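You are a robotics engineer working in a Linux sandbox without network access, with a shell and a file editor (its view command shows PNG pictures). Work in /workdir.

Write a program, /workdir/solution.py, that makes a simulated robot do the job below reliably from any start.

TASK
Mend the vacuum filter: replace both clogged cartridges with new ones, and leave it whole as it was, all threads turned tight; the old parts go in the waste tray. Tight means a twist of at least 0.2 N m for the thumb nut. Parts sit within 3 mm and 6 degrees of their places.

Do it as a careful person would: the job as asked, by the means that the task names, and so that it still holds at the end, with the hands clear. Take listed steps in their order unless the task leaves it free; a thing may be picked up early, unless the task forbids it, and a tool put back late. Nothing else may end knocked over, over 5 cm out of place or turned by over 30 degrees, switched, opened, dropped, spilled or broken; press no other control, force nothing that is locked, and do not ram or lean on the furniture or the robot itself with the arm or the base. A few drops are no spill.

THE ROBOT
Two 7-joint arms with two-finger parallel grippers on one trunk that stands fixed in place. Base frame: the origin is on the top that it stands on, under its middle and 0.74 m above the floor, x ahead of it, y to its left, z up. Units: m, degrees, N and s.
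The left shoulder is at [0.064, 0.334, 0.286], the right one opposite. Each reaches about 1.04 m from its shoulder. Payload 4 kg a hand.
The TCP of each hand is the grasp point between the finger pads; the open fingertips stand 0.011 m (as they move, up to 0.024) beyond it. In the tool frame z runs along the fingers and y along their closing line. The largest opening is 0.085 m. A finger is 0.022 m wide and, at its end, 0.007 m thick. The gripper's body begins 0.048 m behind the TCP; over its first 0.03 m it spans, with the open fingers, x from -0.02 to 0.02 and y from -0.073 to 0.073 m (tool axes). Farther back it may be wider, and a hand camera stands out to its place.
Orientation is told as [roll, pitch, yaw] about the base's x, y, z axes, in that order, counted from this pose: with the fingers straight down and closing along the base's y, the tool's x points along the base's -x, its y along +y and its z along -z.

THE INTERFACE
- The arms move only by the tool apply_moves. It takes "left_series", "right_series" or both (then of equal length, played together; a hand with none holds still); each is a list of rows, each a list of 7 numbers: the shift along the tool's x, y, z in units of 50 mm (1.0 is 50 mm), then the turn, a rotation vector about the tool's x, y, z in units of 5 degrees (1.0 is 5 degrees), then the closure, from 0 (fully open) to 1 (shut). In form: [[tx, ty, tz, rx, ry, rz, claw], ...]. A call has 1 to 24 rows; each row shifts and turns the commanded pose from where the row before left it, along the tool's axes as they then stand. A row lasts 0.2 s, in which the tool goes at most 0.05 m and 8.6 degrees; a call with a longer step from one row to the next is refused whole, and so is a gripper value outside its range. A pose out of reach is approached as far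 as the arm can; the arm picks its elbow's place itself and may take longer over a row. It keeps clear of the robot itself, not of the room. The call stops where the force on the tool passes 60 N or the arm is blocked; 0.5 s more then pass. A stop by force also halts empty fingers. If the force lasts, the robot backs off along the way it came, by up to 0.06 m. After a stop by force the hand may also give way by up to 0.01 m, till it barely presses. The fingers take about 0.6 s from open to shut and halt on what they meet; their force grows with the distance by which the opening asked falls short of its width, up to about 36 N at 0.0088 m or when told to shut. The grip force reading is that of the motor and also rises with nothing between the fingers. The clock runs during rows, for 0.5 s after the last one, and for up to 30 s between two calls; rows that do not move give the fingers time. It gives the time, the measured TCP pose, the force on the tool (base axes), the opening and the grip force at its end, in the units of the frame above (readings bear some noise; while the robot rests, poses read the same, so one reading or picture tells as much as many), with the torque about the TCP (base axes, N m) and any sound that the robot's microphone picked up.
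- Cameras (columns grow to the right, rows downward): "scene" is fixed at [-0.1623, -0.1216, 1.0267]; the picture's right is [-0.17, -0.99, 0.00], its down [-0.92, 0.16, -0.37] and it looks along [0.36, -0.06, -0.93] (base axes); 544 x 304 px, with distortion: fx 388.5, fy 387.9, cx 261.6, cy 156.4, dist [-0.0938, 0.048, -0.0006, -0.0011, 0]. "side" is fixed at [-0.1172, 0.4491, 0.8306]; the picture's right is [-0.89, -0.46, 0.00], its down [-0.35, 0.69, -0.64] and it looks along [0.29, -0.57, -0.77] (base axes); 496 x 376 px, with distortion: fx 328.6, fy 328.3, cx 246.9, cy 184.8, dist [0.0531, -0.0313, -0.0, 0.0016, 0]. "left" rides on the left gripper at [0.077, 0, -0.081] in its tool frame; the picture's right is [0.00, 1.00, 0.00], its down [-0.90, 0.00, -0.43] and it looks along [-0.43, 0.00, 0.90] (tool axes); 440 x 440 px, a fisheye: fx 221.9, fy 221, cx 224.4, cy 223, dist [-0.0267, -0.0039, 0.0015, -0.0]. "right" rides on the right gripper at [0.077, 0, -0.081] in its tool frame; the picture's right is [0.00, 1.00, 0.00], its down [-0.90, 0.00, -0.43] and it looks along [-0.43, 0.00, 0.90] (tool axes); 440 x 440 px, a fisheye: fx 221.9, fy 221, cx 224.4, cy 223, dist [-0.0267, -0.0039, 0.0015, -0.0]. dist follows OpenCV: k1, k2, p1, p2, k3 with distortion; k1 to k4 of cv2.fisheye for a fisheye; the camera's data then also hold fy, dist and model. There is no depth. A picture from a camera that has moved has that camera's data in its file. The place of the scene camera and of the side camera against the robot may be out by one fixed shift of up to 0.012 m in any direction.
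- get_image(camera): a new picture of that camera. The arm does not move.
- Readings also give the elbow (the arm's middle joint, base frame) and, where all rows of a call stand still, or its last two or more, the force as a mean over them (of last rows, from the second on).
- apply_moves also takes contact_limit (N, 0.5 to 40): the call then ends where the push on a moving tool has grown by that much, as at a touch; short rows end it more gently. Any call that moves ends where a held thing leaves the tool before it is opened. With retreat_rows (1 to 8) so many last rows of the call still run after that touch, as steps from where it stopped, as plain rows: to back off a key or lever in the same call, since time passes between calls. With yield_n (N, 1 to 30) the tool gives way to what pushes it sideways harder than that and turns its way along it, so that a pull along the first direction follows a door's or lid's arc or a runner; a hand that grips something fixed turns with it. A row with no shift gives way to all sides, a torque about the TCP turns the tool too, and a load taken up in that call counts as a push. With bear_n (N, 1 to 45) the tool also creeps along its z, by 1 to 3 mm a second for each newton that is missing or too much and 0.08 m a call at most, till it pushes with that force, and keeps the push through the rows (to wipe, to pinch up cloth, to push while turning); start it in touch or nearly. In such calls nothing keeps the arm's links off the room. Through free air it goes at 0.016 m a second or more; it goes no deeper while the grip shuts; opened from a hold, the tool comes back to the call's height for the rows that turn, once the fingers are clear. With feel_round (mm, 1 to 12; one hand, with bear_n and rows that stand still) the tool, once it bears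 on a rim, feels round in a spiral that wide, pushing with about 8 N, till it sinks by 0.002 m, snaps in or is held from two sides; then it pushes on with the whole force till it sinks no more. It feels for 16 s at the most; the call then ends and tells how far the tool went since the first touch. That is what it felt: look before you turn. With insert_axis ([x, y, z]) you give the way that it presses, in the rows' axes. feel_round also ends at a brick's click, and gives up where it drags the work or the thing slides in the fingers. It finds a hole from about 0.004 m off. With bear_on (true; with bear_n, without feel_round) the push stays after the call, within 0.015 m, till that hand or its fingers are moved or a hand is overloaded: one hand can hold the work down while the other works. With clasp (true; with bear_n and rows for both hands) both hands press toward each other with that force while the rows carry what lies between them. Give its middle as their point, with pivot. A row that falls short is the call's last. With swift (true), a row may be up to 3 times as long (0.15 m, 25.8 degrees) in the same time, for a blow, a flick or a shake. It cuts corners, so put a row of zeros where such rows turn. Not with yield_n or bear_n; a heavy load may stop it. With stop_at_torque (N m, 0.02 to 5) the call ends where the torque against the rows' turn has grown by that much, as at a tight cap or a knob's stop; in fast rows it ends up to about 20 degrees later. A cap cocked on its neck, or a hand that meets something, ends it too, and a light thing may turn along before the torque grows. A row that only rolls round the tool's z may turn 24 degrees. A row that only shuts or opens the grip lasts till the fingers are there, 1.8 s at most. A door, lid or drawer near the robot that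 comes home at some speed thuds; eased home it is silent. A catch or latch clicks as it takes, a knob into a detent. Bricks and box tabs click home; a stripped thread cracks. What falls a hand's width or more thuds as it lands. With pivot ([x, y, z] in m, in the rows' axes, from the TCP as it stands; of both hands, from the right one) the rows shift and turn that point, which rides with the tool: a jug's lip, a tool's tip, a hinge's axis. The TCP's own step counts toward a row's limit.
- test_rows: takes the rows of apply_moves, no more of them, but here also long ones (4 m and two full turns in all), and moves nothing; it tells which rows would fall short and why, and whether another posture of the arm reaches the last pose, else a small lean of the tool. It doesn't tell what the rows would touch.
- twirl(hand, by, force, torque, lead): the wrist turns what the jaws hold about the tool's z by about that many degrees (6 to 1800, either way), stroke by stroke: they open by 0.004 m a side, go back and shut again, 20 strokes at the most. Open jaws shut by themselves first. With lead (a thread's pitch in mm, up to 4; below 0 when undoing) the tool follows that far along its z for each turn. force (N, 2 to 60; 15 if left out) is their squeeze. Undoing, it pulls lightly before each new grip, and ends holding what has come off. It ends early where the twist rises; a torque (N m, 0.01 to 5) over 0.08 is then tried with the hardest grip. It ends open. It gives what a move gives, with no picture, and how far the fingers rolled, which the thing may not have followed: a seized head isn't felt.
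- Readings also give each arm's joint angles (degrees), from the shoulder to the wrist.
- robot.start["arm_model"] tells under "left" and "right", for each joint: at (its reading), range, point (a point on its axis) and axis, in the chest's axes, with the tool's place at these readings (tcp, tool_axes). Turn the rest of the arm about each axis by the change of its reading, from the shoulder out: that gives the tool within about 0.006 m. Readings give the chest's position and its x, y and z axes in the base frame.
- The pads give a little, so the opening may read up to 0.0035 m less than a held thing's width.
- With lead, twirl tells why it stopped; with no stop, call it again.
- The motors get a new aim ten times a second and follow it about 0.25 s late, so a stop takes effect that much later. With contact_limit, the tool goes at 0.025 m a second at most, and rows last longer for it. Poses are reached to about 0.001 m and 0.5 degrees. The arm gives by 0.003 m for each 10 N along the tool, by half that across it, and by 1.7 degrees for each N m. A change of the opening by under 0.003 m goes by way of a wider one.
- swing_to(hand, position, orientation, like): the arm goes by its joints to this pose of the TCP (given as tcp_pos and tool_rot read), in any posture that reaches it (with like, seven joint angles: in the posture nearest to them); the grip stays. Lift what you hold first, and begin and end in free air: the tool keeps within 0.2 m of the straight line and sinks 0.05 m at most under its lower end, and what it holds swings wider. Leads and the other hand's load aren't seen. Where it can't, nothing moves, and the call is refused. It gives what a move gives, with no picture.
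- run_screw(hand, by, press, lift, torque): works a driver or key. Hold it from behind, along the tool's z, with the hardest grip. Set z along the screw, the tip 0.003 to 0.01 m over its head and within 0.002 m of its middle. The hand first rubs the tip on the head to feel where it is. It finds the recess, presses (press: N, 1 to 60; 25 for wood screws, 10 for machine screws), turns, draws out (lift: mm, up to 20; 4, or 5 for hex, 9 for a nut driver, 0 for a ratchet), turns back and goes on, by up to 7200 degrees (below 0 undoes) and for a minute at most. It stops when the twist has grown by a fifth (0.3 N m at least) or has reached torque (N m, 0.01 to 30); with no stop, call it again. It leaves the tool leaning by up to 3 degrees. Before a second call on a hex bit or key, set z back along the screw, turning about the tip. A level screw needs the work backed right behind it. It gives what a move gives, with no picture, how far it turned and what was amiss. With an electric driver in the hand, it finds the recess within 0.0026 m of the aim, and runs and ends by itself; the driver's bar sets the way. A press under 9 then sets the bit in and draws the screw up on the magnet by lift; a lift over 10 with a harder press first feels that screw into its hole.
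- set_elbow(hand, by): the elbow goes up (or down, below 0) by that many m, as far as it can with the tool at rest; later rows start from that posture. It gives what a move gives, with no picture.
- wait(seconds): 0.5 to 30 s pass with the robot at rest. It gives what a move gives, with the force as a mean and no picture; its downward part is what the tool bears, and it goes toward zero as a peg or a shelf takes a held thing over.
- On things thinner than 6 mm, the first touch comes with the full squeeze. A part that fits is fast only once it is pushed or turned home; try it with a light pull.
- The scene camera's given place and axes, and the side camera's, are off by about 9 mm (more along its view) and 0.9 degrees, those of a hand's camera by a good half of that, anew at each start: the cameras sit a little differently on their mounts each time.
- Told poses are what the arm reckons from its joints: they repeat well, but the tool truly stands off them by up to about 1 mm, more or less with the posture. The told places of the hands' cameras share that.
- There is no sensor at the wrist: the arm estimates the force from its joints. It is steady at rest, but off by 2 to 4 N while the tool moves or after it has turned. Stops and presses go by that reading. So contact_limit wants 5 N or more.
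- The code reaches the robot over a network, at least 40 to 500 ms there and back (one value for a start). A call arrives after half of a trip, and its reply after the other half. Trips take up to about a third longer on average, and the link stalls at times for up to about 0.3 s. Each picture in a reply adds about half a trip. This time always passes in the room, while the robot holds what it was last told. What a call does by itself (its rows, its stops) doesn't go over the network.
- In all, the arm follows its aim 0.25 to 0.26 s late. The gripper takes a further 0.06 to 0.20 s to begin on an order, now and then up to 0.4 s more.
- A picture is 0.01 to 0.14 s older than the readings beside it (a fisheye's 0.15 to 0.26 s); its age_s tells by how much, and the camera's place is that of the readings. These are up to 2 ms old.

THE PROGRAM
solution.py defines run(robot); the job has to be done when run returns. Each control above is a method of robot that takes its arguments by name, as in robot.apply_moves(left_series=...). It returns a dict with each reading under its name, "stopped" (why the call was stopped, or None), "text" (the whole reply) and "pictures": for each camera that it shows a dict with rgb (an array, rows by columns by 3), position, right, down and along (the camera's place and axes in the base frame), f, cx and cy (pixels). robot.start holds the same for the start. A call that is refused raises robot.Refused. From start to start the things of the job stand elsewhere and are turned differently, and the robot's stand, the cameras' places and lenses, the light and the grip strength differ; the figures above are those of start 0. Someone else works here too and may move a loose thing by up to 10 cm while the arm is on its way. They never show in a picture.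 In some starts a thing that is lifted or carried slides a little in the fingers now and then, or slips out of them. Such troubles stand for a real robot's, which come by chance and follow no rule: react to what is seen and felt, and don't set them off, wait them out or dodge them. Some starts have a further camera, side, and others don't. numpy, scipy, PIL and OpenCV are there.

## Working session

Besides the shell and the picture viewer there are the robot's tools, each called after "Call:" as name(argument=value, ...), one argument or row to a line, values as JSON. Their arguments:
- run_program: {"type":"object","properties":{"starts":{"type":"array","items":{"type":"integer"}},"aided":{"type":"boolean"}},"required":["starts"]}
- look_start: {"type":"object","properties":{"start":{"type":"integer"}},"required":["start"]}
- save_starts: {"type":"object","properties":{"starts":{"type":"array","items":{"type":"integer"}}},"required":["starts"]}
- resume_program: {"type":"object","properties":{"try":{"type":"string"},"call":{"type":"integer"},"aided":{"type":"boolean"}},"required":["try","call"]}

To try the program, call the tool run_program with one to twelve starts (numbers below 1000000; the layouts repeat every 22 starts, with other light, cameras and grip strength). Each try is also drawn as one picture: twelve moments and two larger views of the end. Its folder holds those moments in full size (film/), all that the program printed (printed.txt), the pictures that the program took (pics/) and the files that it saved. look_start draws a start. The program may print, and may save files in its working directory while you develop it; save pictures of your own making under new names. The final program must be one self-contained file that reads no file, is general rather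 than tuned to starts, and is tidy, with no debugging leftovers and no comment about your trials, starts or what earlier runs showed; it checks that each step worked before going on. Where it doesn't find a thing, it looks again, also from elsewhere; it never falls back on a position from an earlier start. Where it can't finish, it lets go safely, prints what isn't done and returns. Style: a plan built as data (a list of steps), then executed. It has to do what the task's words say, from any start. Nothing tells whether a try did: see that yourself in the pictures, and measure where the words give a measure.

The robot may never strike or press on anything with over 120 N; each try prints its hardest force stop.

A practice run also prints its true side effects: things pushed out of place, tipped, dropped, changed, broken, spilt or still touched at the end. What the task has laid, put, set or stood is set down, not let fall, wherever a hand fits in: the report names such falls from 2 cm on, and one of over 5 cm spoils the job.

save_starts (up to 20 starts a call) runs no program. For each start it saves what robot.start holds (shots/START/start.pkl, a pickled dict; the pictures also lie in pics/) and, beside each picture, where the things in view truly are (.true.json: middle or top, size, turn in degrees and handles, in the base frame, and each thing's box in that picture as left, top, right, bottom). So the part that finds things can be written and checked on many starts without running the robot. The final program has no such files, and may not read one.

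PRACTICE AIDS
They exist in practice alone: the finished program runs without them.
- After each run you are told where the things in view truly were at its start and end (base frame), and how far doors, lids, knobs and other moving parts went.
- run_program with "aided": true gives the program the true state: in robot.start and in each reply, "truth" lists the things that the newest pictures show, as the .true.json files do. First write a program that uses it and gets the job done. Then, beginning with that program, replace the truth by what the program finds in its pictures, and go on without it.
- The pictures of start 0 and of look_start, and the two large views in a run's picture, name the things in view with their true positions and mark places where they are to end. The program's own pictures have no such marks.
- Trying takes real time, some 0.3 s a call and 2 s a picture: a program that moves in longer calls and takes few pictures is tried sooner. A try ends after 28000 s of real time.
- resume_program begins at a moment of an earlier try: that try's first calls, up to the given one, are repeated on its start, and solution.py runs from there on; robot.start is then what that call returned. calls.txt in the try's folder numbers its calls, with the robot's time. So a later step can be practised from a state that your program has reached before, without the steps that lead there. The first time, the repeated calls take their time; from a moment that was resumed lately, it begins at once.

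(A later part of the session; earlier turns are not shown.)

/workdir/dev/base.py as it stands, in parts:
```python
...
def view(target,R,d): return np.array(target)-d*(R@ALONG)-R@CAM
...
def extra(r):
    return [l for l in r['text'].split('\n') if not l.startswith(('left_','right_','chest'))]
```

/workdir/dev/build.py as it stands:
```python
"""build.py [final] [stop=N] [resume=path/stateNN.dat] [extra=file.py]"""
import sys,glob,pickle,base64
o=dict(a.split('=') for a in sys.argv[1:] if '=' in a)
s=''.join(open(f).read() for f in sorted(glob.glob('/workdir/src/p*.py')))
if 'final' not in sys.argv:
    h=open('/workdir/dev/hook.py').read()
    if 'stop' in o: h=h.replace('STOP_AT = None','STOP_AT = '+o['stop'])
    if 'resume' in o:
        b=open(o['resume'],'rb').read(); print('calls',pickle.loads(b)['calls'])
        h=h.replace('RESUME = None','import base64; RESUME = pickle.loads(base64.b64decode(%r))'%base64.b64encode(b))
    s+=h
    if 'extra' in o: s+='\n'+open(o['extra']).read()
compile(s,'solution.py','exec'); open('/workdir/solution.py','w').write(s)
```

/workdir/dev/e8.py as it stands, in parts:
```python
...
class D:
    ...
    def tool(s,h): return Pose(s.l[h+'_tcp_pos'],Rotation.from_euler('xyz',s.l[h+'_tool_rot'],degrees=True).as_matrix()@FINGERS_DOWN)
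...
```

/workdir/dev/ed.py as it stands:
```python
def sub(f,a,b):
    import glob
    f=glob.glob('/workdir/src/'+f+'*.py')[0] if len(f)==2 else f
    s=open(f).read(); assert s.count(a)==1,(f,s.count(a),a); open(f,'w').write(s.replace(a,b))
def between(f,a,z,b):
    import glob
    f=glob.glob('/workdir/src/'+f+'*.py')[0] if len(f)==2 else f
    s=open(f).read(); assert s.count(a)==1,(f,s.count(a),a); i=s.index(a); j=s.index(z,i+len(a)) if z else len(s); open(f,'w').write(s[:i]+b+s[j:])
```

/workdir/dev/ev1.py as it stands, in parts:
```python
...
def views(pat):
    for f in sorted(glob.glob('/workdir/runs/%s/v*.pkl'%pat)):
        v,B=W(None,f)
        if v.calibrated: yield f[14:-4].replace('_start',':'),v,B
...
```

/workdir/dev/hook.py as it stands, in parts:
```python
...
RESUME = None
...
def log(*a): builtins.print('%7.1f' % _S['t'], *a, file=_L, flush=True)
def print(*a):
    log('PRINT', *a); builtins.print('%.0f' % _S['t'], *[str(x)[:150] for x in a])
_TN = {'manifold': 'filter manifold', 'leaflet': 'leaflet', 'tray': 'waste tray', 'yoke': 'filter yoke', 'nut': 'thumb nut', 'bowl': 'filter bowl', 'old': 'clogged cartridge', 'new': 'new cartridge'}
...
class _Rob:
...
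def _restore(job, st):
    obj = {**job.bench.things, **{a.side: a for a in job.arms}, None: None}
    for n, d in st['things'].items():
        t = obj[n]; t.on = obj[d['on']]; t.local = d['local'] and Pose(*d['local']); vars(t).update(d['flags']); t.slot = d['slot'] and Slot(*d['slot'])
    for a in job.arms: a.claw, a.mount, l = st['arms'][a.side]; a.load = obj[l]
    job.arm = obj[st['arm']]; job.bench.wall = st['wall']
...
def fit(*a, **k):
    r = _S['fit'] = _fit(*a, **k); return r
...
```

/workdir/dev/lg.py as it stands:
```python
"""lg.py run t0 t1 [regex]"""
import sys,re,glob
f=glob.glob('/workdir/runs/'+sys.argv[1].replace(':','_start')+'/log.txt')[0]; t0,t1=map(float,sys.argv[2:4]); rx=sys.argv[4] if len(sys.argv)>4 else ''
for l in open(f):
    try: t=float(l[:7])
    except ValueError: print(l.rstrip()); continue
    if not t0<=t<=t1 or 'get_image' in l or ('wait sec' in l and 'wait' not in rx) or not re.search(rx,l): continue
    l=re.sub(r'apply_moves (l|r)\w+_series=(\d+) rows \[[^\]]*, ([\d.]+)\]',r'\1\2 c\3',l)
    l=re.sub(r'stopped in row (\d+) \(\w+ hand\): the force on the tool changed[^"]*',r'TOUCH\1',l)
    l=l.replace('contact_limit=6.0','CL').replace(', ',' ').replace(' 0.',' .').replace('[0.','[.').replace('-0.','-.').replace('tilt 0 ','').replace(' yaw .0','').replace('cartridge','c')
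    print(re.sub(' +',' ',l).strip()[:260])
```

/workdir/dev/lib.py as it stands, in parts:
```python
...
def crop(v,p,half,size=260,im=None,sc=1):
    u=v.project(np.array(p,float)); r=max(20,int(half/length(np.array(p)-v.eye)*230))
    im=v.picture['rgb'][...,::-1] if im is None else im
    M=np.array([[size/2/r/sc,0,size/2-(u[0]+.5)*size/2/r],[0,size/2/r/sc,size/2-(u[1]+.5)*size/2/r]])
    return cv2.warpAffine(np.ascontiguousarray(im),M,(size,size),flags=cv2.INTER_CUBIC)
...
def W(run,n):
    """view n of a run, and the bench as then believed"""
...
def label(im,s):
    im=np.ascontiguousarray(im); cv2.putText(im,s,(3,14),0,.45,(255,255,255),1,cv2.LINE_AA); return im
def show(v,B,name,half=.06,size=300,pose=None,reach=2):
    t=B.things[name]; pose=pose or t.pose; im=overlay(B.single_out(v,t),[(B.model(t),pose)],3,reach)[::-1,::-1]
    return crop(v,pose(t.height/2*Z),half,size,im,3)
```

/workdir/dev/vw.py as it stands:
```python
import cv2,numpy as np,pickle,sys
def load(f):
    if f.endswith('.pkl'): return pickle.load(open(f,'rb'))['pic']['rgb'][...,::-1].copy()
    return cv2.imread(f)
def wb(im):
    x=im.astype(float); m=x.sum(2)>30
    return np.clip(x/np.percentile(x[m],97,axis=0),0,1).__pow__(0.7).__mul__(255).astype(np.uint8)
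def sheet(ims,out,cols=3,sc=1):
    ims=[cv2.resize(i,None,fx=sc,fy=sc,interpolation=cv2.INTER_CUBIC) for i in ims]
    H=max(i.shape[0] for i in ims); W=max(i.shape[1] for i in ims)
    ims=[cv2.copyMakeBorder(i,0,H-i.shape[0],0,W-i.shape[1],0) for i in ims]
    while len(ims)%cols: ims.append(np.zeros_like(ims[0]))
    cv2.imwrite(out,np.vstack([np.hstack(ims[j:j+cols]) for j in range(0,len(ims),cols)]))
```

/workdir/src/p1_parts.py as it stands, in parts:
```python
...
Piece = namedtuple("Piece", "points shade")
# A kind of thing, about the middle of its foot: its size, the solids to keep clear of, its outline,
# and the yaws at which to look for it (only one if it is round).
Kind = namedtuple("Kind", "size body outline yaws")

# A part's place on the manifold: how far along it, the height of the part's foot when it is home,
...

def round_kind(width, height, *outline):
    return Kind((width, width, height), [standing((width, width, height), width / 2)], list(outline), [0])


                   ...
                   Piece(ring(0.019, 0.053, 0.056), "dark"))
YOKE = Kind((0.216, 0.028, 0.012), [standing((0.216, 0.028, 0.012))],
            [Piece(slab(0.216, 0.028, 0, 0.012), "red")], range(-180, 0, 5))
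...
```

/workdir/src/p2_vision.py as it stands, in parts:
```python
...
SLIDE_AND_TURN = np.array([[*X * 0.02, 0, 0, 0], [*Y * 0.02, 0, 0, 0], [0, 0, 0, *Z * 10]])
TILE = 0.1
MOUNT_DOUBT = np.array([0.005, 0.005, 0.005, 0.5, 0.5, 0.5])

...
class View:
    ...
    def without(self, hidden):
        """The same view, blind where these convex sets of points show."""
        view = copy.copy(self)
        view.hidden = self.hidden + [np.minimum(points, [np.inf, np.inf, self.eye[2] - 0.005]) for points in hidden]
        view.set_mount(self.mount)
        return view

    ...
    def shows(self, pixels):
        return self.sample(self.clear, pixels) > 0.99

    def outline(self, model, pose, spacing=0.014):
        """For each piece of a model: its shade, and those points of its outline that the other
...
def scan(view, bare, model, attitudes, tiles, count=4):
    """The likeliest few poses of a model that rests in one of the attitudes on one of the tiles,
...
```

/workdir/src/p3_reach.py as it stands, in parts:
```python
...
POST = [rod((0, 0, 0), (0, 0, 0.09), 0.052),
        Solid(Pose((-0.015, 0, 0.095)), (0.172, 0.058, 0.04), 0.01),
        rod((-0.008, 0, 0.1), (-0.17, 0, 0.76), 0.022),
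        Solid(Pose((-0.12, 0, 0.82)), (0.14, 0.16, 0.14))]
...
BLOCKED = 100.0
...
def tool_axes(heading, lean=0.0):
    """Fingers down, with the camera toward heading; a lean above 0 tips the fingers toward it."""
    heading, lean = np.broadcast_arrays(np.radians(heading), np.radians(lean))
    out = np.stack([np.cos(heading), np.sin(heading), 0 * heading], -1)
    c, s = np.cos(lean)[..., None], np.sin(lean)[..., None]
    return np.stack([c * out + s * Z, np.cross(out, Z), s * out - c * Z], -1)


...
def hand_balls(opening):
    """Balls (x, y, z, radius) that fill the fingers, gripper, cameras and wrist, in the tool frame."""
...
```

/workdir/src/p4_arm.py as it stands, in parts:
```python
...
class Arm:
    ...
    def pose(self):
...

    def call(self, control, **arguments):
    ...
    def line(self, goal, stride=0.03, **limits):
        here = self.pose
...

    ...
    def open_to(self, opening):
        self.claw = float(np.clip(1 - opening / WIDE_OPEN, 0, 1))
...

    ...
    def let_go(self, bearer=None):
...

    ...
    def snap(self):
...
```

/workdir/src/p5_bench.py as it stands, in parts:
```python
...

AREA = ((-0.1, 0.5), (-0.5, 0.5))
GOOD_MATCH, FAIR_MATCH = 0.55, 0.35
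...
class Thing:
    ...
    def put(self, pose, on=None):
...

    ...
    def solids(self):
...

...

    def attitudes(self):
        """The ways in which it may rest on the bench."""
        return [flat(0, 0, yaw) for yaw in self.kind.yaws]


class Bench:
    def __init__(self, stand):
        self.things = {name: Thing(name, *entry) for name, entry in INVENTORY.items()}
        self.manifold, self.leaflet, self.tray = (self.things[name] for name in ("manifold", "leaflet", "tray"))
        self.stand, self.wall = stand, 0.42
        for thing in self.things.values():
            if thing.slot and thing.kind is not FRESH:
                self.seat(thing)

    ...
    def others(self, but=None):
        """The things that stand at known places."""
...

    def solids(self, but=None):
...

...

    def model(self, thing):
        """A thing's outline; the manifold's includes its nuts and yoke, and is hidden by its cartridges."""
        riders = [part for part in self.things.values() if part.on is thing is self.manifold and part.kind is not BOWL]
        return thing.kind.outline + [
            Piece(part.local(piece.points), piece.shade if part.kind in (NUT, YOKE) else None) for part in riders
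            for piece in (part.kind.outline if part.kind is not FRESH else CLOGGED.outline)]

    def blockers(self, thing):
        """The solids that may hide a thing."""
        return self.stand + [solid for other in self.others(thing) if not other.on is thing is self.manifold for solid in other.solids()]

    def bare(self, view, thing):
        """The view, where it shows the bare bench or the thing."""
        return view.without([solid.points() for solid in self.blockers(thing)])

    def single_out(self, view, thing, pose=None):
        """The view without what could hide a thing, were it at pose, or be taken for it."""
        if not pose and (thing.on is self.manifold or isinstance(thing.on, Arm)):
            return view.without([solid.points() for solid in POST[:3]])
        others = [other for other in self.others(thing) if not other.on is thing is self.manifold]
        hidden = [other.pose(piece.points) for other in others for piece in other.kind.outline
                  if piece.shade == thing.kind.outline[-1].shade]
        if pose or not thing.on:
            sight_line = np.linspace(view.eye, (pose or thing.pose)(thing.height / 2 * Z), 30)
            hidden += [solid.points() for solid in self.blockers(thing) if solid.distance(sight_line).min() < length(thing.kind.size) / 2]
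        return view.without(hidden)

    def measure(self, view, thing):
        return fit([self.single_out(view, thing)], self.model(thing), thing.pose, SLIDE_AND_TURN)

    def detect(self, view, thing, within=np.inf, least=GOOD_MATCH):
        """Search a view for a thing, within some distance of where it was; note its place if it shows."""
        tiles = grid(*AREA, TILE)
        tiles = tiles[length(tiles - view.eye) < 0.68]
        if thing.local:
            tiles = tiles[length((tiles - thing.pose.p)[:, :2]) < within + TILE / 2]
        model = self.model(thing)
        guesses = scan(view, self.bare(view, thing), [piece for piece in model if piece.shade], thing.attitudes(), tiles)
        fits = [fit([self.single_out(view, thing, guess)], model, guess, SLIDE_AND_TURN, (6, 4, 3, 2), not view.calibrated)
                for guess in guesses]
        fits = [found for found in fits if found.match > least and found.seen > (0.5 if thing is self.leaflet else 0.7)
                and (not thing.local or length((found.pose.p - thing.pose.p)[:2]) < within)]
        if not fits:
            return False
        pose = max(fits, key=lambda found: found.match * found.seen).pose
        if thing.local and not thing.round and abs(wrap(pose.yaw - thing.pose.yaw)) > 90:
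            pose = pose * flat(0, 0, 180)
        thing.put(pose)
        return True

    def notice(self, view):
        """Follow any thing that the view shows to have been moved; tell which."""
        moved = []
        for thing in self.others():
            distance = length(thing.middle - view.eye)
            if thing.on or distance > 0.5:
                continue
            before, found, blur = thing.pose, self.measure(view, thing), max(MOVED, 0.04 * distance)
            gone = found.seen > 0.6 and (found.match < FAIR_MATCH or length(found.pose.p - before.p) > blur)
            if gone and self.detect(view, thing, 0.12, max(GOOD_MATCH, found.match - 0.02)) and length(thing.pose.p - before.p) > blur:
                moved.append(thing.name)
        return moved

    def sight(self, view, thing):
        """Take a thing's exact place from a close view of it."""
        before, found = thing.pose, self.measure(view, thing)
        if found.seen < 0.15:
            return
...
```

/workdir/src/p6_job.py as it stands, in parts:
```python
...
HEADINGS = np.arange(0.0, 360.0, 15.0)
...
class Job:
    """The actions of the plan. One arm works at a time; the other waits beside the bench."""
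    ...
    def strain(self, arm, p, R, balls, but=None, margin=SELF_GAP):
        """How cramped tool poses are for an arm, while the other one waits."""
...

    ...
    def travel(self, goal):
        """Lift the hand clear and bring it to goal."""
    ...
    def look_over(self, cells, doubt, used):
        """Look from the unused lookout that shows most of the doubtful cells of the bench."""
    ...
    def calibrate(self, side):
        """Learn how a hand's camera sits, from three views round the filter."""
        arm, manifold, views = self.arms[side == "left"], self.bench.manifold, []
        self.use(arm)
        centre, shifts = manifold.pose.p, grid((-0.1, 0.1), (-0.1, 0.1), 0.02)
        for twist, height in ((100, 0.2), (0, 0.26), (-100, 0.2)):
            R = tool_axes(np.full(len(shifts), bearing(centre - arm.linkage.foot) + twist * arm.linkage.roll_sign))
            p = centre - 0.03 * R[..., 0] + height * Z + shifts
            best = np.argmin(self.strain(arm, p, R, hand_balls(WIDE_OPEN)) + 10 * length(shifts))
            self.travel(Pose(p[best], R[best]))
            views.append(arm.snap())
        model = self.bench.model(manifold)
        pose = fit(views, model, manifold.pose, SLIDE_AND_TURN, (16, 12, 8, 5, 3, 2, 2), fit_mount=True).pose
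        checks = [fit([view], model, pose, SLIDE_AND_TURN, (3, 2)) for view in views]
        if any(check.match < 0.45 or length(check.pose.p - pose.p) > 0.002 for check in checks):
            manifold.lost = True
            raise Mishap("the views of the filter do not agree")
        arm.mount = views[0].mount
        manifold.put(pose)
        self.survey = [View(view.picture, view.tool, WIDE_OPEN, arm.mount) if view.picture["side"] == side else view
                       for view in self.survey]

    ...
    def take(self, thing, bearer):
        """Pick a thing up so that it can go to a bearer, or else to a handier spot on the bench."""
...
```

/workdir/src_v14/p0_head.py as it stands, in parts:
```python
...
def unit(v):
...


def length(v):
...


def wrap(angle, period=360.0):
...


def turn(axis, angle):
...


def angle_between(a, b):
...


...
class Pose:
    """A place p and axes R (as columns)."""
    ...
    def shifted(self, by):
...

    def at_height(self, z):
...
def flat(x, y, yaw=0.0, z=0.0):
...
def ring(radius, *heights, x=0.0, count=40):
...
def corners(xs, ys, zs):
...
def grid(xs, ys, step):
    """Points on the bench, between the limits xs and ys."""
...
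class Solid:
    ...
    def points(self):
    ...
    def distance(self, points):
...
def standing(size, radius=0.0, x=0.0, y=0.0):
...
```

```bash
cd /workdir/dev && cat > x3.py <<'E'
def run(robot):
    rob = _Rob(robot); job = _S['job'] = Job(rob); _restore(job, RESUME['state']); B = job.bench; M = B.manifold
    def true(t):
        c = [x for x in _S['truth'] if x['name'] == _TN[t.name.split()[0]] and 'centre' in x]
        c = [x for x in c if all(length(o.middle - x['centre']) > 0.012 for o in B.others(t) if o.kind is t.kind)]
        return c[0] if c else None
    for name, spot, lean in [('nut 1', (0.094, 0), 0), ('nut 2', (-0.07, 0.047), 0), ('new cartridge 2', (0.042, 0), 0), ('bowl 2', (0.042, 0), 0), ('bowl 1', (-0.05, -0.06), 0),
                             ('old cartridge 1', (-0.2, 0.0), 30), ('yoke', (0.02, 0.025), 0)]:
        t = B.things[name]
        try:
            job.take(t, None); arm = job.arm; p = M.pose([*spot, 0.2]) - (t.pose.p - arm.pose.p) * [1, 1, 0]
            if t.round: R = tool_axes(HEADINGS, lean) if lean else arm.pose.R[None]
            else: R = tool_axes(M.pose.yaw + np.array([10, 190]))
            P = np.tile(p, (len(R), 1)); n = np.argmin(job.strain(arm, P, R, hand_balls(0.085)))
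            job.travel(Pose(p, R[n])); arm.let_go(); t.lost = True; arm.open_to(0.085); arm.call('wait', seconds=2); arm.snap(); x = true(t)
            if not x:
                job.look_over(p[None] * [1, 1, 0], np.ones(1), []); x = true(t)
            print(name, x and {k: x[k] for k in ('centre', 'tilt', 'yaw')}); log(x)
            if x:
                c = np.array(x['centre']); t.put(Pose(c - t.height / 2 * Z, turn(Z, x['yaw'])))
                R = tool_axes(HEADINGS); P = np.tile([c[0], c[1], 0.2], (len(R), 1)); cost = job.strain(arm, P, R, hand_balls(0.085)) + angle_between(R[..., 1], arm.pose.R[:, 1]) / 300
                job.travel(Pose(P[0], R[cost.argmin()])); arm.snap(); arm.open_to(t.width + 0.022)
                for z in (0.09, 0.12, 0.16):
                    if z > c[2] + 0.06 and job.strain(arm, arm.pose.at_height(z).p[None], arm.pose.R[None], hand_balls(t.width + 0.022))[0] < BLOCKED:
                        arm.line(arm.pose.at_height(z)); arm.snap(); break
                log('LAST', name, _S['v'], true(t))
        except Mishap as m: print(name, m)
E
cd .. && python3 dev/build.py extra=dev/x3.py resume=runs/016_start7/state15.dat; tail -3 runs/016_start7/calls.txt | cut -c1-100
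```

```text
calls 336
336 596.8 s get_image
337 607.0 s apply_moves
338 608.5 s apply_moves
```

Call:
resume_program(
  try="016_start7",
  call=336,
  aided=true,
)

```text
start 7: the program ran to its end; ended at 913 s after 201 calls; force stops 0; side effects: twin old was dropped, not set down; picture: runs/018_start7/film.png
truly, at the start (base frame, m): filter manifold middle [0.173, -0.049, 0.058], turned -67.0 degrees; new cartridge middle [0.14, -0.27, 0.028], turned -101.0 degrees; filter bowl middle [0.156, -0.01, 0.064], turned -67.0 degrees; new cartridge middle [0.155, -0.334, 0.028], turned -74.0 degrees; filter bowl middle [0.189, -0.088, 0.064], turned -67.0 degrees; filter yoke middle [0.173, -0.049, 0.104], turned -67.0 degrees; thumb nut middle [0.136, 0.037, 0.119], turned -67.0 degrees; thumb nut middle [0.209, -0.136, 0.119], turned -67.0 degrees; clogged cartridge middle [0.156, -0.01, 0.063], turned -67.0 degrees; clogged cartridge middle [0.189, -0.088, 0.063], turned -67.0 degrees; waste tray top [0.217, 0.232, 0.004], turned -84.0 degrees; leaflet middle [0.41, -0.049, 0.133], turned -89.0 degrees; waste tray middle [0.217, 0.232, 0.015], turned -84.0 degrees
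truly, at the end (base frame, m): filter manifold middle [0.171, -0.048, 0.058], turned -67.0 degrees; new cartridge middle [0.14, -0.27, 0.028], turned -101.0 degrees; filter bowl middle [0.29, -0.135, 0.035], turned -154.0 degrees; new cartridge middle [0.155, -0.334, 0.028], turned -74.0 degrees; filter bowl middle [0.089, -0.083, 0.028], turned -50.0 degrees; filter yoke middle [0.242, -0.044, 0.027], turned -86.0 degrees; thumb nut middle [0.206, 0.032, 0.013], turned -165.0 degrees; thumb nut middle [0.24, -0.504, 0.009], turned 15.0 degrees; clogged cartridge middle [0.212, 0.273, 0.032], turned -96.0 degrees; clogged cartridge middle [0.104, 0.119, 0.019], turned 34.0 degrees; waste tray top [0.217, 0.232, 0.004], turned -84.0 degrees; leaflet middle [0.411, -0.048, 0.133], turned -89.0 degrees; waste tray middle [0.217, 0.232, 0.015], turned -84.0 degrees
truly, parts that move: door lever turns from 0 (shut) to 40 (open) degrees: -0 at the start, -0 to -0 on the way, -0 at the end
653 nut 1 {'centre': [0.24, -0.504, 0.009], 'tilt': 180, 'yaw': 15.0}
653 nut 1 the left hand has no free way
682 nut 2 {'centre': [0.206, 0.033, 0.013], 'tilt': 90, 'yaw': -165.0}
702 new cartridge 2 bowl 1 has been moved
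733 bowl 2 {'centre': [0.283, -0.137, 0.034], 'tilt': 180, 'yaw': -151.0}
778 bowl 1 {'centre': [0.089, -0.083, 0.028], 'tilt': 90, 'yaw': -50.0}
843 old cartridge 1 {'centre': [0.104, 0.119, 0.019], 'tilt': 90, 'yaw': 34.0}
906 yoke {'centre': [0.242, -0.044, 0.027], 'tilt': 24, 'yaw': -86.0}
```

```bash
cd /workdir; python3 dev/lg.py 018:7 0 3000 'LAST|heard|EXC' | cut -c1-260
```

```text
649.1 #25 l2 c0.0 -> [.2093 -.1347 .2002] [-.3 10.1 119.7] [-.7 .6 1.9] [-.08 .0 .03] .0851 ['heard: thud']
678.2 #43 l2 c0.0 -> [.1876 .0338 .2001] [.0 .0 75.0] [.3 -.9 -.8] [.06 -.07 -.11] .0851 ['heard: thud']
687.4 LAST nut 2 8 {'name': 'thumb nut' 'centre': [.206 .033 .013] 'size': [.027 .027 .018] 'yaw': -165.0 'tilt': 90 'foot_top_z': [-.005 .03]}
729.4 #78 l2 c0.0 -> [.189 -.0878 .1996] [-.4 .3 -135.1] [-.8 .9 -.2] [-.16 -.06 -.02] .0851 ['heard: thud']
739.1 LAST bowl 2 14 {'name': 'filter bowl' 'centre': [.283 -.137 .034] 'size': [.056 .056 .068] 'yaw': -151.0 'tilt': 180 'foot_top_z': [.0 .068]}
774.7 #113 l2 c0.0 -> [.0964 -.0273 .1998] [.2 -19.6 -105.1] [2.1 -.9 .8] [.15 .34 -.15] .0851 ['heard: thud']
785.3 LAST bowl 1 19 {'name': 'filter bowl' 'centre': [.089 -.083 .028] 'size': [.056 .056 .068] 'yaw': -50.0 'tilt': 90 'foot_top_z': [-.007 .064]}
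839.6 #152 r2 c0.0 -> [.0928 .1345 .2004] [-.1 29.9 -60.2] [-1.4 1.7 2.0] [-.42 -.16 .09] .0847 ['heard: thud']
851.4 LAST old c 1 24 {'name': 'clogged c' 'centre': [.104 .119 .019] 'size': [.038 .038 .056] 'yaw': 34.0 'tilt': 90 'foot_top_z': [-.001 .04]}
902.6 #191 l2 c0.0 -> [.202 -.0572 .1997] [.0 -.2 123.2] [-1.0 -1.2 .5] [.17 -.29 -.11] .0847 ['heard: thud']
912.7 LAST yoke 29 {'name': 'filter yoke' 'centre': [.242 -.044 .027] 'size': [.216 .028 .012] 'yaw': -86.0 'tilt': 24 'foot_top_z': [.0 .054]}
```

```bash
cd /workdir/dev && python3 - <<'E'
from lib import *
ims=[]
for n,p,h in [(7,(.206,.033,.013),.03),(8,(.206,.033,.013),.03),(13,(.283,-.137,.034),.06),(14,(.283,-.137,.034),.06),(18,(.089,-.083,.028),.06),(19,(.089,-.083,.028),.06),(23,(.104,.119,.019),.05),(24,(.104,.119,.019),.05),(28,(.242,-.044,.027),.15),(29,(.242,-.044,.027),.15),(3,(.24,-.504,.009),.1),(25,(.089,-.083,.028),.1)]:
    v,B=W('018:7',n); ims.append(label(crop(v,p,h,300),'%d z%.2f'%(n,v.tool.p[2])))
cv2.imwrite('../v/a.png',np.vstack([np.hstack(ims[i:i+4]) for i in (0,4,8)]))
E
python3 lg.py 018:7 690 703 'bowl|VIEW'
```

```text
701.8 VIEW 9 left
701.8 measure bowl 1 match .00 seen 1.00 d .0 at [ .2445 -.3039 .034 ] ERR [31.5 93.1 . ] ttilt 0
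701.8 DETECT bowl 1 True at [ .2117 -.3983 .034 ] ERR [-1.3 -1.3 -. ] ttilt 0
701.8 PRINT new c 2 bowl 1 has been moved
```

View /workdir/v/a.png

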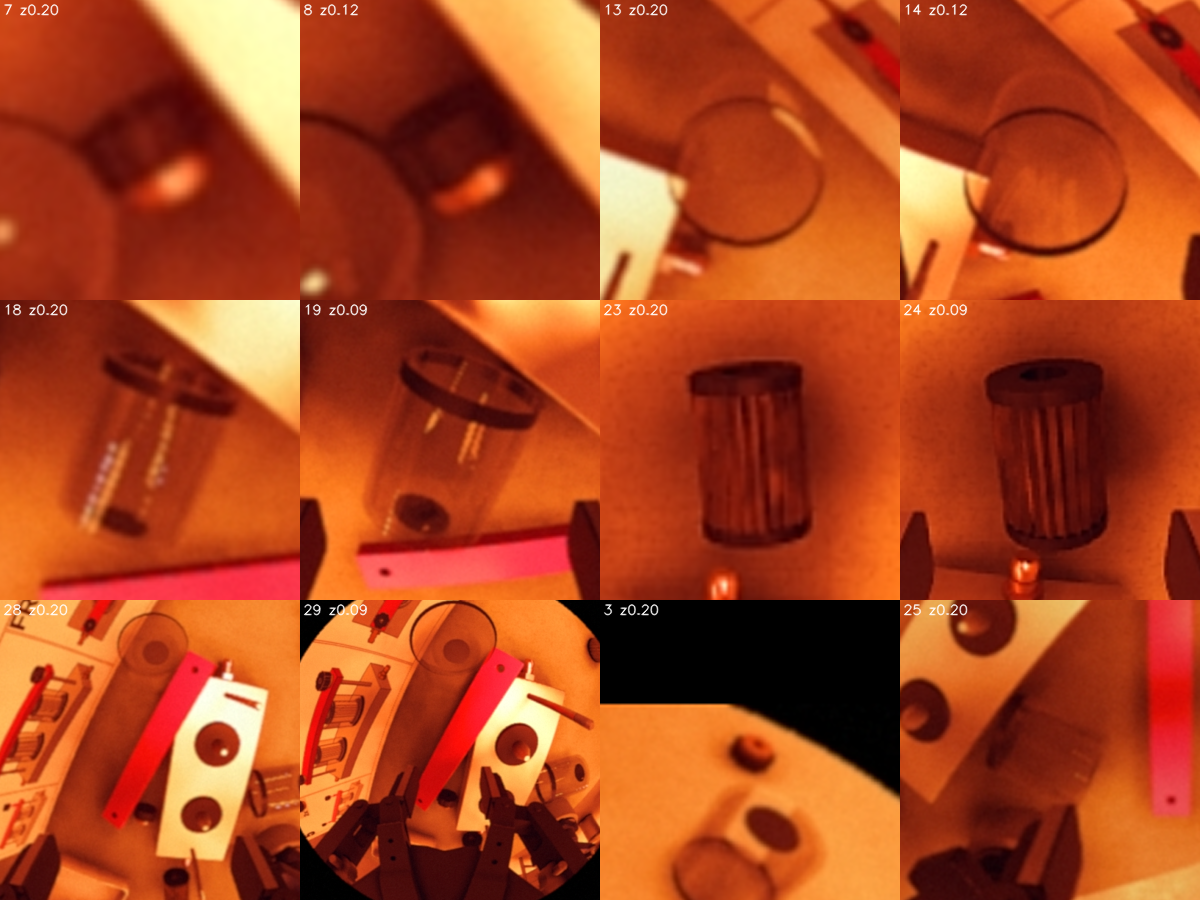

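```bash
cd /workdir/dev && python3 - <<'E'
from ed import *
sub('p1','''# and the yaws at which to look for it (only one if it is round).
Kind = namedtuple("Kind", "size body outline yaws")
''','''# the yaws at which to look for it (only one if it is round), and how it may lie after a fall.
Kind = namedtuple("Kind", "size body outline yaws rests", defaults=[()])

# A way to rest: the tilt, the outline that then shows, and what a match of it counts extra.
Rest = namedtuple("Rest", "tilt outline bonus")
''')
between('p1','def round_kind(','YOKE = Kind','''def round_kind(width, height, outline, *rests):
    return Kind((width, width, height), [standing((width, width, height), width / 2)], outline, [0], rests)


SEAT, STUD, STUD_TOP, ENDS = 0.042, 0.094, 0.116, (1, -1)
TRAY_FLOOR, PITCH = 0.004, 0.001

KNOB, COLLAR = Piece(ring(0.0128, 0.006, 0.018), "dark"), ring(0.009, 0, 0.006)
PAD, RIM = Piece(ring(0.014, 0.068), "dark"), Piece(ring(0.0288, 0, 0.005), "dark")
SOOT = [Piece(ring(0.019, 0, 0.056), "dark")]
CAPS = [Piece(ring(0.019, 0, 0.003), "dark"), Piece(ring(0.013, 0.003, 0.053), None), Piece(ring(0.019, 0.053, 0.056), "dark")]

NUT = round_kind(0.027, 0.018, [KNOB], Rest(90, [KNOB, Piece(COLLAR, None)], 0), Rest(180, [KNOB, Piece(COLLAR, "light")], 0.15))
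BOWL = round_kind(0.056, 0.068, [Piece(ring(0.0283, 0.002), "line"), PAD], Rest(90, [RIM, PAD], -0.05), Rest(180, [RIM], -0.2))
CLOGGED = round_kind(0.038, 0.056, SOOT, Rest(90, SOOT, 0))
FRESH = round_kind(0.038, 0.056, CAPS, Rest(90, CAPS, 0))
''')
between('p5','    def attitudes(','class Bench','''    def rests(self):
        """The ways in which it may be resting."""
        return [Rest(0, self.kind.outline, 0), *self.kind.rests * self.fallen]

    def rest_at(self, pose):
        return min([*self.rests(), *self.kind.rests], key=lambda rest: abs(rest.tilt - pose.tilt))

    def attitudes(self, rest):
        """Its poses when it rests in that way, with its middle over the origin."""
        if not rest.tilt:
            return [flat(0, 0, yaw) for yaw in self.kind.yaws]
        tipped = Pose(R=turn(Y, rest.tilt)) * Pose(-self.height / 2 * Z)
        if rest.tilt == 180:
            return [tipped.shifted(self.height / 2 * Z)]
        return [flat(0, 0, yaw, self.width / 2) * tipped for yaw in range(0, 360, 15)]


''')
sub('p5','''    def model(self, thing):''','''    def model(self, thing, pose):''')
sub('p5','''        return thing.kind.outline + [''','''        return thing.rest_at(pose).outline + [''')
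between('p5','    def measure(','    def notice(','''    def measure(self, view, thing):
        return fit([self.single_out(view, thing)], self.model(thing, thing.pose), thing.pose, SLIDE_AND_TURN)

    def guesses(self, view, thing, within):
        """Likely poses of a thing on the bench; after a fall also on the filter, or back in its slot."""
        tiles = grid(*AREA, TILE)
        tiles = tiles[length(tiles - view.eye) < 0.68]
        if thing.local:
            tiles = tiles[length((tiles - thing.middle)[:, :2]) < within + 0.7 * TILE]
        grounds, guesses = [(self.bare(view, thing), tiles)], []
        if thing.fallen:
            seated = self.manifold.pose * Pose([thing.slot.x, 0, STUD_TOP if thing.kind is NUT else thing.slot.home])
            guesses += [seated] + [thing.pose] * (not thing.lost)
            grounds.append((view, self.manifold.pose(corners((-0.06, 0, 0.06), [0], [0.03]))))
        plain = view.without(self.lookalikes(thing))
        for (bare, tiles), rest in itertools.product(grounds, thing.rests()):
            attitudes = thing.attitudes(rest)
            guesses += scan(plain, bare, [piece for piece in self.model(thing, attitudes[0]) if piece.shade], attitudes, tiles)
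        return guesses

    def candidates(self, view, thing, within):
        """Fits of a thing to what a view shows within some distance of where it was."""
        propped = thing.fallen and not thing.round
        freedom, reaches = (ANY_WAY, (14, 10, 8, 6, 4, 3, 2)) if propped else (SLIDE_AND_TURN, (6, 4, 3, 2))
        for guess in self.guesses(view, thing, within):
            found = fit([self.single_out(view, thing, guess)], self.model(thing, guess), guess, freedom, reaches, not view.calibrated)
            if found.seen > 0.5 and (not thing.local or length((found.pose(thing.height / 2 * Z) - thing.middle)[:2]) < within):
                yield found

    def detect(self, view, thing, within=np.inf, least=GOOD_MATCH):
        """Search a view for a thing; note its place if it shows."""
        fits = [found for found in self.candidates(view, thing, within) if found.match * min(found.seen / 0.8, 1) > least]
        if not fits:
            return False
        pose = max(fits, key=lambda found: found.match * found.seen + thing.rest_at(found.pose).bonus).pose
        if thing.local and not thing.round and abs(wrap(pose.yaw - thing.pose.yaw)) > 90:
            pose = pose * flat(0, 0, 180)
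        thing.put(pose)
        return True

''')
between('p5','    def single_out(','        if pose or not thing.on:','''    def lookalikes(self, thing):
        """The pieces of other things that could be taken for a thing."""
        return [other.pose(piece.points) for other in self.others(thing) if not other.on is thing is self.manifold
                for piece in other.kind.outline if piece.shade == thing.kind.outline[-1].shade]

    def single_out(self, view, thing, pose=None):
        """The view without what could hide a thing, were it at pose, or be taken for it."""
        if not pose and (thing.on is self.manifold or isinstance(thing.on, Arm)):
            return view.without([solid.points() for solid in POST[:3]])
        hidden = self.lookalikes(thing)
''')
sub('p2','TILE = 0.1\n','ANY_WAY = np.diag([0.02, 0.02, 0.02, 10, 10, 10])\nTILE = 0.1\n')
sub('p5','AREA = ((-0.1, 0.5), (-0.5, 0.5))','AREA = ((-0.1, 0.5), (-0.6, 0.6))')
E
sed -n '/def single_out/,/def measure/p' ../src/p5*; cat > ev2.py <<'E'
"""fallen things of 018: what the search finds"""
from lib import *
import time
for name,ns,c,tl in [('nut 1',[3,9],(.24,-.504,.009),180),('nut 2',[6,7,8,10,11,12,13],(.206,.033,.013),90),('bowl 2',[12,13,14,15,17],(.283,-.137,.034),180),('bowl 1',[17,18,19,25,27,28],(.089,-.083,.028),90),('old cartridge 1',[22,23,24,27],(.104,.119,.019),90),('yoke',[27,28,29],(.242,-.044,.027),24)]:
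    for n in ns:
        v,B=W('018:7',n); t=B.things[name]; t.lost=t.fallen=True; t0=time.time()
        F=sorted(B.candidates(v,t,9),key=lambda f:-f.match*f.seen-t.rest_at(f.pose).bonus); o=[]
        for f in F:
            s='t%.0f e%.0f m%.2f s%.2f'%(f.pose.tilt,1e3*length(f.pose(t.height/2*Z)-c),f.match,f.seen)
            if not any(x[:7]==s[:7] for x in o): o.append(s)
        print(name,tl,n,'d%.2f'%length(v.eye-c),'%.0fs'%(time.time()-t0),' | '.join(o[:4]))
E
python3 ev2.py
```

```text
    def single_out(self, view, thing, pose=None):
        """The view without what could hide a thing, were it at pose, or be taken for it."""
        if not pose and (thing.on is self.manifold or isinstance(thing.on, Arm)):
            return view.without([solid.points() for solid in POST[:3]])
        hidden = self.lookalikes(thing)
        if pose or not thing.on:
            sight_line = np.linspace(view.eye, (pose or thing.pose)(thing.height / 2 * Z), 30)
            hidden += [solid.points() for solid in self.blockers(thing) if solid.distance(sight_line).min() < length(thing.kind.size) / 2]
        return view.without(hidden)

    def measure(self, view, thing):
nut 1 180 3 d0.43 2s t90 e67 m0.81 s1.00 | t180 e3 m0.99 s0.54 | t0 e68 m0.63 s1.00 | t0 e548 m0.79 s0.58
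nut 1 180 9 d0.41 1s t90 e56 m1.00 s1.00 | t90 e57 m0.83 s1.00 | t180 e305 m0.64 s0.70 | t0 e51 m0.56 s1.00
nut 2 90 6 d0.29 2s t90 e32 m0.71 s0.62 | t180 e28 m0.19 s0.65 | t0 e146 m0.44 s0.54 | t0 e27 m0.31 s0.71
nut 2 90 7 d0.28 2s t90 e38 m0.31 s0.72 | t0 e27 m0.19 s0.64 | t0 e33 m0.16 s0.68 | t0 e133 m0.00 s0.85
nut 2 90 8 d0.21 2s t180 e442 m0.41 s1.00 | t0 e392 m0.49 s1.00 | t90 e33 m0.39 s1.00 | t90 e31 m0.32 s0.95
nut 2 90 10 d0.30 2s t180 e634 m0.33 s0.91 | t0 e132 m0.69 s0.55 | t180 e196 m0.26 s0.78 | t0 e111 m0.02 s0.54
nut 2 90 11 d0.22 1s t90 e142 m0.59 s0.64 | t0 e140 m0.46 s0.56 | t180 e607 m0.12 s0.70 | t180 e223 m0.04 s0.81
nut 2 90 12 d0.29 2s t90 e6 m0.95 s0.73 | t90 e1 m0.92 s0.73 | t180 e6 m0.52 s0.92 | t180 e188 m0.21 s0.88
nut 2 90 13 d0.33 2s t90 e1 m1.00 s0.64 | t180 e8 m0.59 s0.68 | t180 e729 m0.38 s0.96 | t0 e714 m0.46 s1.00
bowl 2 180 12 d0.27 3s t0 e358 m0.20 s0.94 | t0 e370 m0.18 s1.00 | t180 e383 m0.26 s1.00 | t90 e317 m0.00 s0.56
bowl 2 180 13 d0.26 3s t90 e548 m0.44 s1.00 | t90 e523 m0.34 s1.00 | t0 e410 m0.40 s0.69 | t180 e424 m0.41 s1.00
bowl 2 180 14 d0.19 2s t180 e1 m0.87 s0.67 | t0 e202 m0.38 s0.53 | t0 e199 m0.30 s0.61 | t0 e340 m0.24 s0.72
bowl 2 180 15 d0.28 2s t90 e551 m0.56 s1.00 | t0 e571 m0.37 s0.88 | t0 e485 m0.31 s1.00 | t90 e541 m0.34 s1.00
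bowl 2 180 17 d0.34 3s t90 e203 m0.81 s0.78 | t90 e562 m0.57 s0.82 | t0 e225 m0.38 s0.87 | t90 e558 m0.46 s0.75
bowl 1 90 17 d0.28 3s t90 e2 m0.81 s0.78 | t90 e501 m0.57 s0.82 | t0 e24 m0.38 s0.87 | t180 e372 m0.62 s0.79
bowl 1 90 18 d0.27 3s t90 e2 m0.68 s0.84 | t90 e19 m0.32 s1.00 | t180 e536 m0.44 s0.91 | t0 e523 m0.22 s0.91
bowl 1 90 19 d0.17 4s t90 e2 m0.62 s0.92 | t0 e17 m0.20 s1.00 | t90 e18 m0.32 s0.60 | t0 e60 m0.07 s0.82
bowl 1 90 25 d0.30 3s t0 e410 m0.38 s0.59 | t90 e3 m0.38 s0.69 | t0 e211 m0.23 s0.85 | t0 e159 m0.26 s0.61
bowl 1 90 27 d0.30 3s t90 e3 m0.97 s0.78 | t0 e20 m0.25 s0.97 | t90 e13 m0.35 s0.73 | t0 e67 m0.34 s0.54
bowl 1 90 28 d0.32 3s t90 e4 m0.99 s0.74 | t0 e262 m0.37 s1.00 | t0 e264 m0.26 s1.00 | t0 e19 m0.29 s0.90
old cartridge 1 90 22 d0.29 1s t90 e3 m0.89 s1.00 | t0 e16 m0.53 s1.00 | t0 e498 m0.40 s1.00 | t0 e504 m0.38 s0.67
old cartridge 1 90 23 d0.27 2s t90 e1 m0.92 s1.00 | t0 e20 m0.45 s1.00 | t0 e332 m0.17 s0.62
old cartridge 1 90 24 d0.17 1s t90 e1 m0.70 s1.00 | t0 e22 m0.23 s1.00
old cartridge 1 90 27 d0.39 1s t90 e3 m1.00 s0.57 | t0 e14 m0.67 s0.55 | t90 e65 m0.33 s0.54 | t90 e69 m0.33 s0.51
yoke 24 27 d0.27 2s t23 e2 m1.00 s0.56 | t22 e3 m1.00 s0.56 | t23 e3 m1.00 s0.55 | t23 e153 m0.16 s0.58
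yoke 24 28 d0.27 2s t23 e3 m1.00 s0.53 | t23 e2 m1.00 s0.52 | t23 e4 m1.00 s0.52 | t11 e5 m0.94 s0.54
yoke 24 29 d0.17 2s 
```

```bash
cd /workdir/dev && python3 - <<'E'
from ed import *
between('p5','    def blockers(','    def lookalikes(','''    def blockers(self, thing):
        """The solids of other things that may hide a thing; the bowls are clear."""
        return [solid for other in self.others(thing) if other.kind is not BOWL and not other.on is thing is self.manifold
                for solid in other.solids()]

    def bare(self, view, thing):
        """The view, where it shows the bare bench or the thing."""
        return view.without([solid.points() for solid in self.stand + self.blockers(thing)])

''')
between('p5','        hidden = self.lookalikes(thing)\n','    def measure(','''        targets = (pose or thing.pose)(corners(*np.outer(thing.kind.size[:2], (-0.4, 0, 0.4)), [min(thing.height / 2, 0.03)]))
        rays = targets + np.arange(0.01, 0.3, 0.004)[:, None, None] * unit(view.eye - targets)
        in_front = [solid for solid in self.blockers(thing) if solid.distance(rays).min() < 0.002]
        return view.without(self.lookalikes(thing) + [solid.points() for solid in self.stand + in_front])

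''')
sub('p1','''BOWL = round_kind(0.056, 0.068, [Piece(ring(0.0283, 0.002), "line"), PAD], Rest(90, [RIM, PAD], -0.05), Rest(180, [RIM], -0.2))''',
'''BOWL = round_kind(0.056, 0.068, [LIP, PAD], Rest(90, [RIM, PAD], -0.05), Rest(180, [LIP], -0.1))''')
sub('p1','''PAD, RIM = Piece(ring(0.014, 0.068), "dark"), Piece(ring(0.0288, 0, 0.005), "dark")''','''PAD, RIM, LIP = Piece(ring(0.014, 0.068), "dark"), Piece(ring(0.0288, 0, 0.005), "dark"), Piece(ring(0.0283, 0.002), "line")''')
sub('p6','self.bench.model(manifold)','self.bench.model(manifold, manifold.pose)')
sub('/workdir/dev/lib.py','B.model(t),pose','B.model(t,pose),pose')
E
python3 ev2.py | cut -c1-110 & python3 ev1.py '01[46]_start*' > /tmp/ev1.txt; wait; sed 's/[(),\x27]//g; s/  */ /g' /tmp/ev1.txt | awk '{split($5,a,"["); if (a[2]<0.62) print}'
```

```text
nut 1 180 3 d0.43 2s t90 e67 m0.81 s1.00 | t180 e3 m0.99 s0.54 | t0 e68 m0.63 s1.00 | t90 e357 m0.47 s1.00
nut 1 180 9 d0.41 2s t90 e56 m1.00 s1.00 | t90 e57 m0.83 s1.00 | t180 e305 m0.64 s0.70 | t0 e51 m0.56 s1.00
nut 2 90 6 d0.29 2s t90 e1 m0.81 s1.00 | t90 e7 m0.79 s1.00 | t90 e32 m0.69 s1.00 | t90 e6 m0.99 s0.64
nut 2 90 7 d0.28 2s t90 e1 m0.84 s1.00 | t90 e6 m0.78 s1.00 | t90 e33 m0.55 s1.00 | t180 e5 m0.56 s0.69
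nut 2 90 8 d0.21 2s t90 e1 m0.90 s0.69 | t90 e6 m0.87 s0.67 | t180 e442 m0.41 s1.00 | t0 e392 m0.49 s1.00
nut 2 90 10 d0.30 2s t90 e81 m0.65 s1.00 | t180 e198 m0.33 s1.00 | t90 e84 m0.45 s1.00 | t180 e633 m0.28 s1.00
nut 2 90 11 d0.22 2s t90 e115 m0.37 s1.00 | t180 e142 m0.21 s0.63 | t90 e154 m0.38 s0.71 | t180 e607 m0.12 s0.
nut 2 90 12 d0.29 2s t90 e1 m0.70 s1.00 | t90 e6 m0.70 s1.00 | t90 e9 m0.70 s1.00 | t180 e6 m0.55 s1.00
nut 2 90 13 d0.33 2s t90 e1 m0.81 s1.00 | t180 e8 m0.57 s1.00 | t90 e5 m0.68 s1.00 | t90 e6 m0.67 s1.00
bowl 2 180 12 d0.27 3s t180 e1 m0.69 s1.00 | t90 e243 m0.71 s0.68 | t90 e202 m0.39 s0.82 | t0 e20 m0.25 s1.00
bowl 2 180 13 d0.26 3s t90 e236 m0.98 s0.69 | t90 e548 m0.44 s1.00 | t180 e1 m0.45 s1.00 | t90 e523 m0.34 s1.0
bowl 2 180 14 d0.19 2s t180 e1 m0.80 s1.00 | t90 e47 m0.29 s1.00 | t0 e340 m0.24 s0.72 | t0 e339 m0.25 s0.69
bowl 2 180 15 d0.28 3s t90 e551 m0.56 s1.00 | t0 e571 m0.37 s0.88 | t0 e485 m0.31 s1.00 | t90 e541 m0.34 s1.00
bowl 2 180 17 d0.34 3s t180 e1 m0.79 s1.00 | t90 e203 m0.74 s1.00 | t90 e562 m0.57 s0.82 | t0 e225 m0.38 s0.87
bowl 1 90 17 d0.28 3s t90 e2 m0.74 s1.00 | t90 e501 m0.57 s0.82 | t180 e202 m0.70 s0.68 | t0 e24 m0.38 s0.87
bowl 1 90 18 d0.27 4s t180 e201 m0.75 s0.86 | t90 e160 m0.51 s0.97 | t90 e2 m0.50 s1.00 | t90 e18 m0.36 s1.00
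bowl 1 90 19 d0.17 4s t90 e3 m0.63 s1.00 | t90 e222 m0.66 s0.82 | t90 e160 m0.60 s0.91 | t90 e191 m0.78 s0.69
bowl 1 90 25 d0.30 3s t180 e201 m0.74 s1.00 | t90 e3 m0.44 s1.00 | t90 e68 m0.52 s0.77 | t90 e61 m0.37 s1.00
bowl 1 90 27 d0.30 3s t90 e3 m0.88 s1.00 | t90 e8 m0.40 s1.00 | t180 e208 m0.47 s0.96 | t90 e13 m0.37 s0.83
bowl 1 90 28 d0.32 3s t90 e4 m0.88 s0.98 | t0 e262 m0.37 s1.00 | t90 e15 m0.54 s0.75 | t180 e208 m0.47 s0.93
old cartridge 1 90 22 d0.29 3s t90 e3 m0.89 s1.00 | t0 e16 m0.53 s1.00 | t0 e498 m0.40 s1.00 | t0 e504 m0.38 s
old cartridge 1 90 23 d0.27 2s t90 e1 m0.92 s1.00 | t0 e20 m0.45 s1.00 | t0 e330 m0.44 s0.92 | t0 e235 m0.38 s
old cartridge 1 90 24 d0.17 2s t90 e1 m0.70 s1.00 | t0 e280 m0.43 s0.94 | t0 e255 m0.37 s1.00 | t0 e22 m0.23 s
old cartridge 1 90 27 d0.39 2s t90 e4 m0.97 s1.00 | t90 e158 m0.63 s0.60 | t0 e14 m0.58 s0.59 | t90 e67 m0.41 
yoke 24 27 d0.27 3s t23 e4 m0.99 s1.00 | t24 e4 m0.98 s1.00 | t23 e2 m1.00 s0.75 | t23 e3 m1.00 s0.75
yoke 24 28 d0.27 2s t24 e6 m0.97 s1.00 | t7 e4 m0.95 s1.00 | t11 e6 m0.95 s1.00 | t24 e3 m1.00 s0.71
yoke 24 29 d0.17 3s t28 e3 m0.95 s0.86 | t29 e3 m0.95 s0.85 | t16 e3 m0.98 s0.59 | t20 e3 m0.99 s0.58
bowl 014:12 26 match [0.59 0.64 0.75] err near [1.5 3.5] all [1.5 3.5] worst 064
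bowl 014:17 28 match [0.45 0.63 0.79] err near [1.1 3.6] all [2.2 9.8] worst 045
bowl 014:6 34 match [0.32 0.64 0.73] err near [0.8 1.8] all [0.9 2.4] worst 061
new 014:6 43 match [0.57 0.8 0.92] err near [0.7 2.2] all [1.2 2.9] worst 047
nut 014:17 58 match [0.48 0.7 0.94] err near [1.2 5.1] all [1.4 5.1] worst 076
nut 016:13 61 match [0.61 0.79 0.98] err near [1.3 5.4] all [1.6 5.4] worst 093
nut 016:18 41 match [0.59 0.75 1. ] err near [1.4 3. ] all [1.4 4. ] worst 016
nut 016:3 46 match [0.51 0.8 0.99] err near [1.1 4.2] all [1.2 4.2] worst 064
tray 014:12 11 match [0.43 0.46 0.85] err near [2.1 2.7] all [2.2 5.8] worst 038
tray 014:17 21 match [0.53 0.61 0.88] err near [1.1 3.5] all [1.7 3.5] worst 035
tray 014:6 35 match [0.49 0.57 0.81] err near [0.9 3.6] all [1.2 4.1] worst 090
tray 016:18 9 match [0.46 0.51 0.56] err near [0.8 2.3] all [2. 5.2] worst 027
tray 016:3 5 match [0.49 0.63 0.93] err near [1.2 2.6] all [1.6 9.9] worst 034
tray 016:7 7 match [0.61 0.65 0.8 ] err near [0.9 1.2] all [1.6 4.2] worst 034
yoke 014:12 14 match [0.57 0.6 0.75] err near [0.7 1.6] all [0.9 1.6] worst 074
```

```bash
cd /workdir/dev && python3 - <<'E'
from ev1 import *
R=collections.defaultdict(list)
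for f,v,B in views('01[46]_start*'):
    if any(isinstance(t.on,Arm) for t in B.things.values()) or v.tool.p[2]<.19 or length((v.tool.p-B.manifold.pose.p)[:2])>.2: continue
    for t in B.things.values():
        if not t.slot or not t.local or t.lost: continue
        on=t.on is B.manifold
        if any(o.on is B.manifold and o is not t and o.slot.home+o.height>=t.slot.home+t.height and (o.slot.x==t.slot.x or o.kind is YOKE or t.kind is YOKE) for o in B.things.values()): continue
        P=B.manifold.pose*Pose([t.slot.x,0,t.slot.home]); r=fit([v.without([s.points() for s in B.stand])],t.kind.outline,P,SLIDE_AND_TURN,(3,2))
        if r.seen>.7: R[t.name.split()[0],on].append(r.match*(length(r.pose.p-P.p)<.004))
for k,r in sorted(R.items()): print(k,len(r),np.percentile(r,[0,10,50,90,100]).round(2))
E
```

```text
('bowl', False) 54 [0.   0.   0.21 0.28 0.3 ]
('bowl', True) 27 [0.18 0.19 0.22 0.28 0.32]
('new', False) 8 [0. 0. 0. 0. 0.]
('new', True) 21 [0.57 0.57 0.62 0.75 0.82]
('nut', False) 101 [0.   0.   0.   0.16 0.22]
('nut', True) 76 [0.   0.57 0.86 1.   1.  ]
('old', False) 8 [0. 0. 0. 0. 0.]
('old', True) 30 [0.   0.   0.56 0.73 0.83]
('yoke', False) 35 [0.   0.   0.05 0.1  0.17]
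('yoke', True) 8 [0.86 0.87 0.93 1.   1.  ]
```

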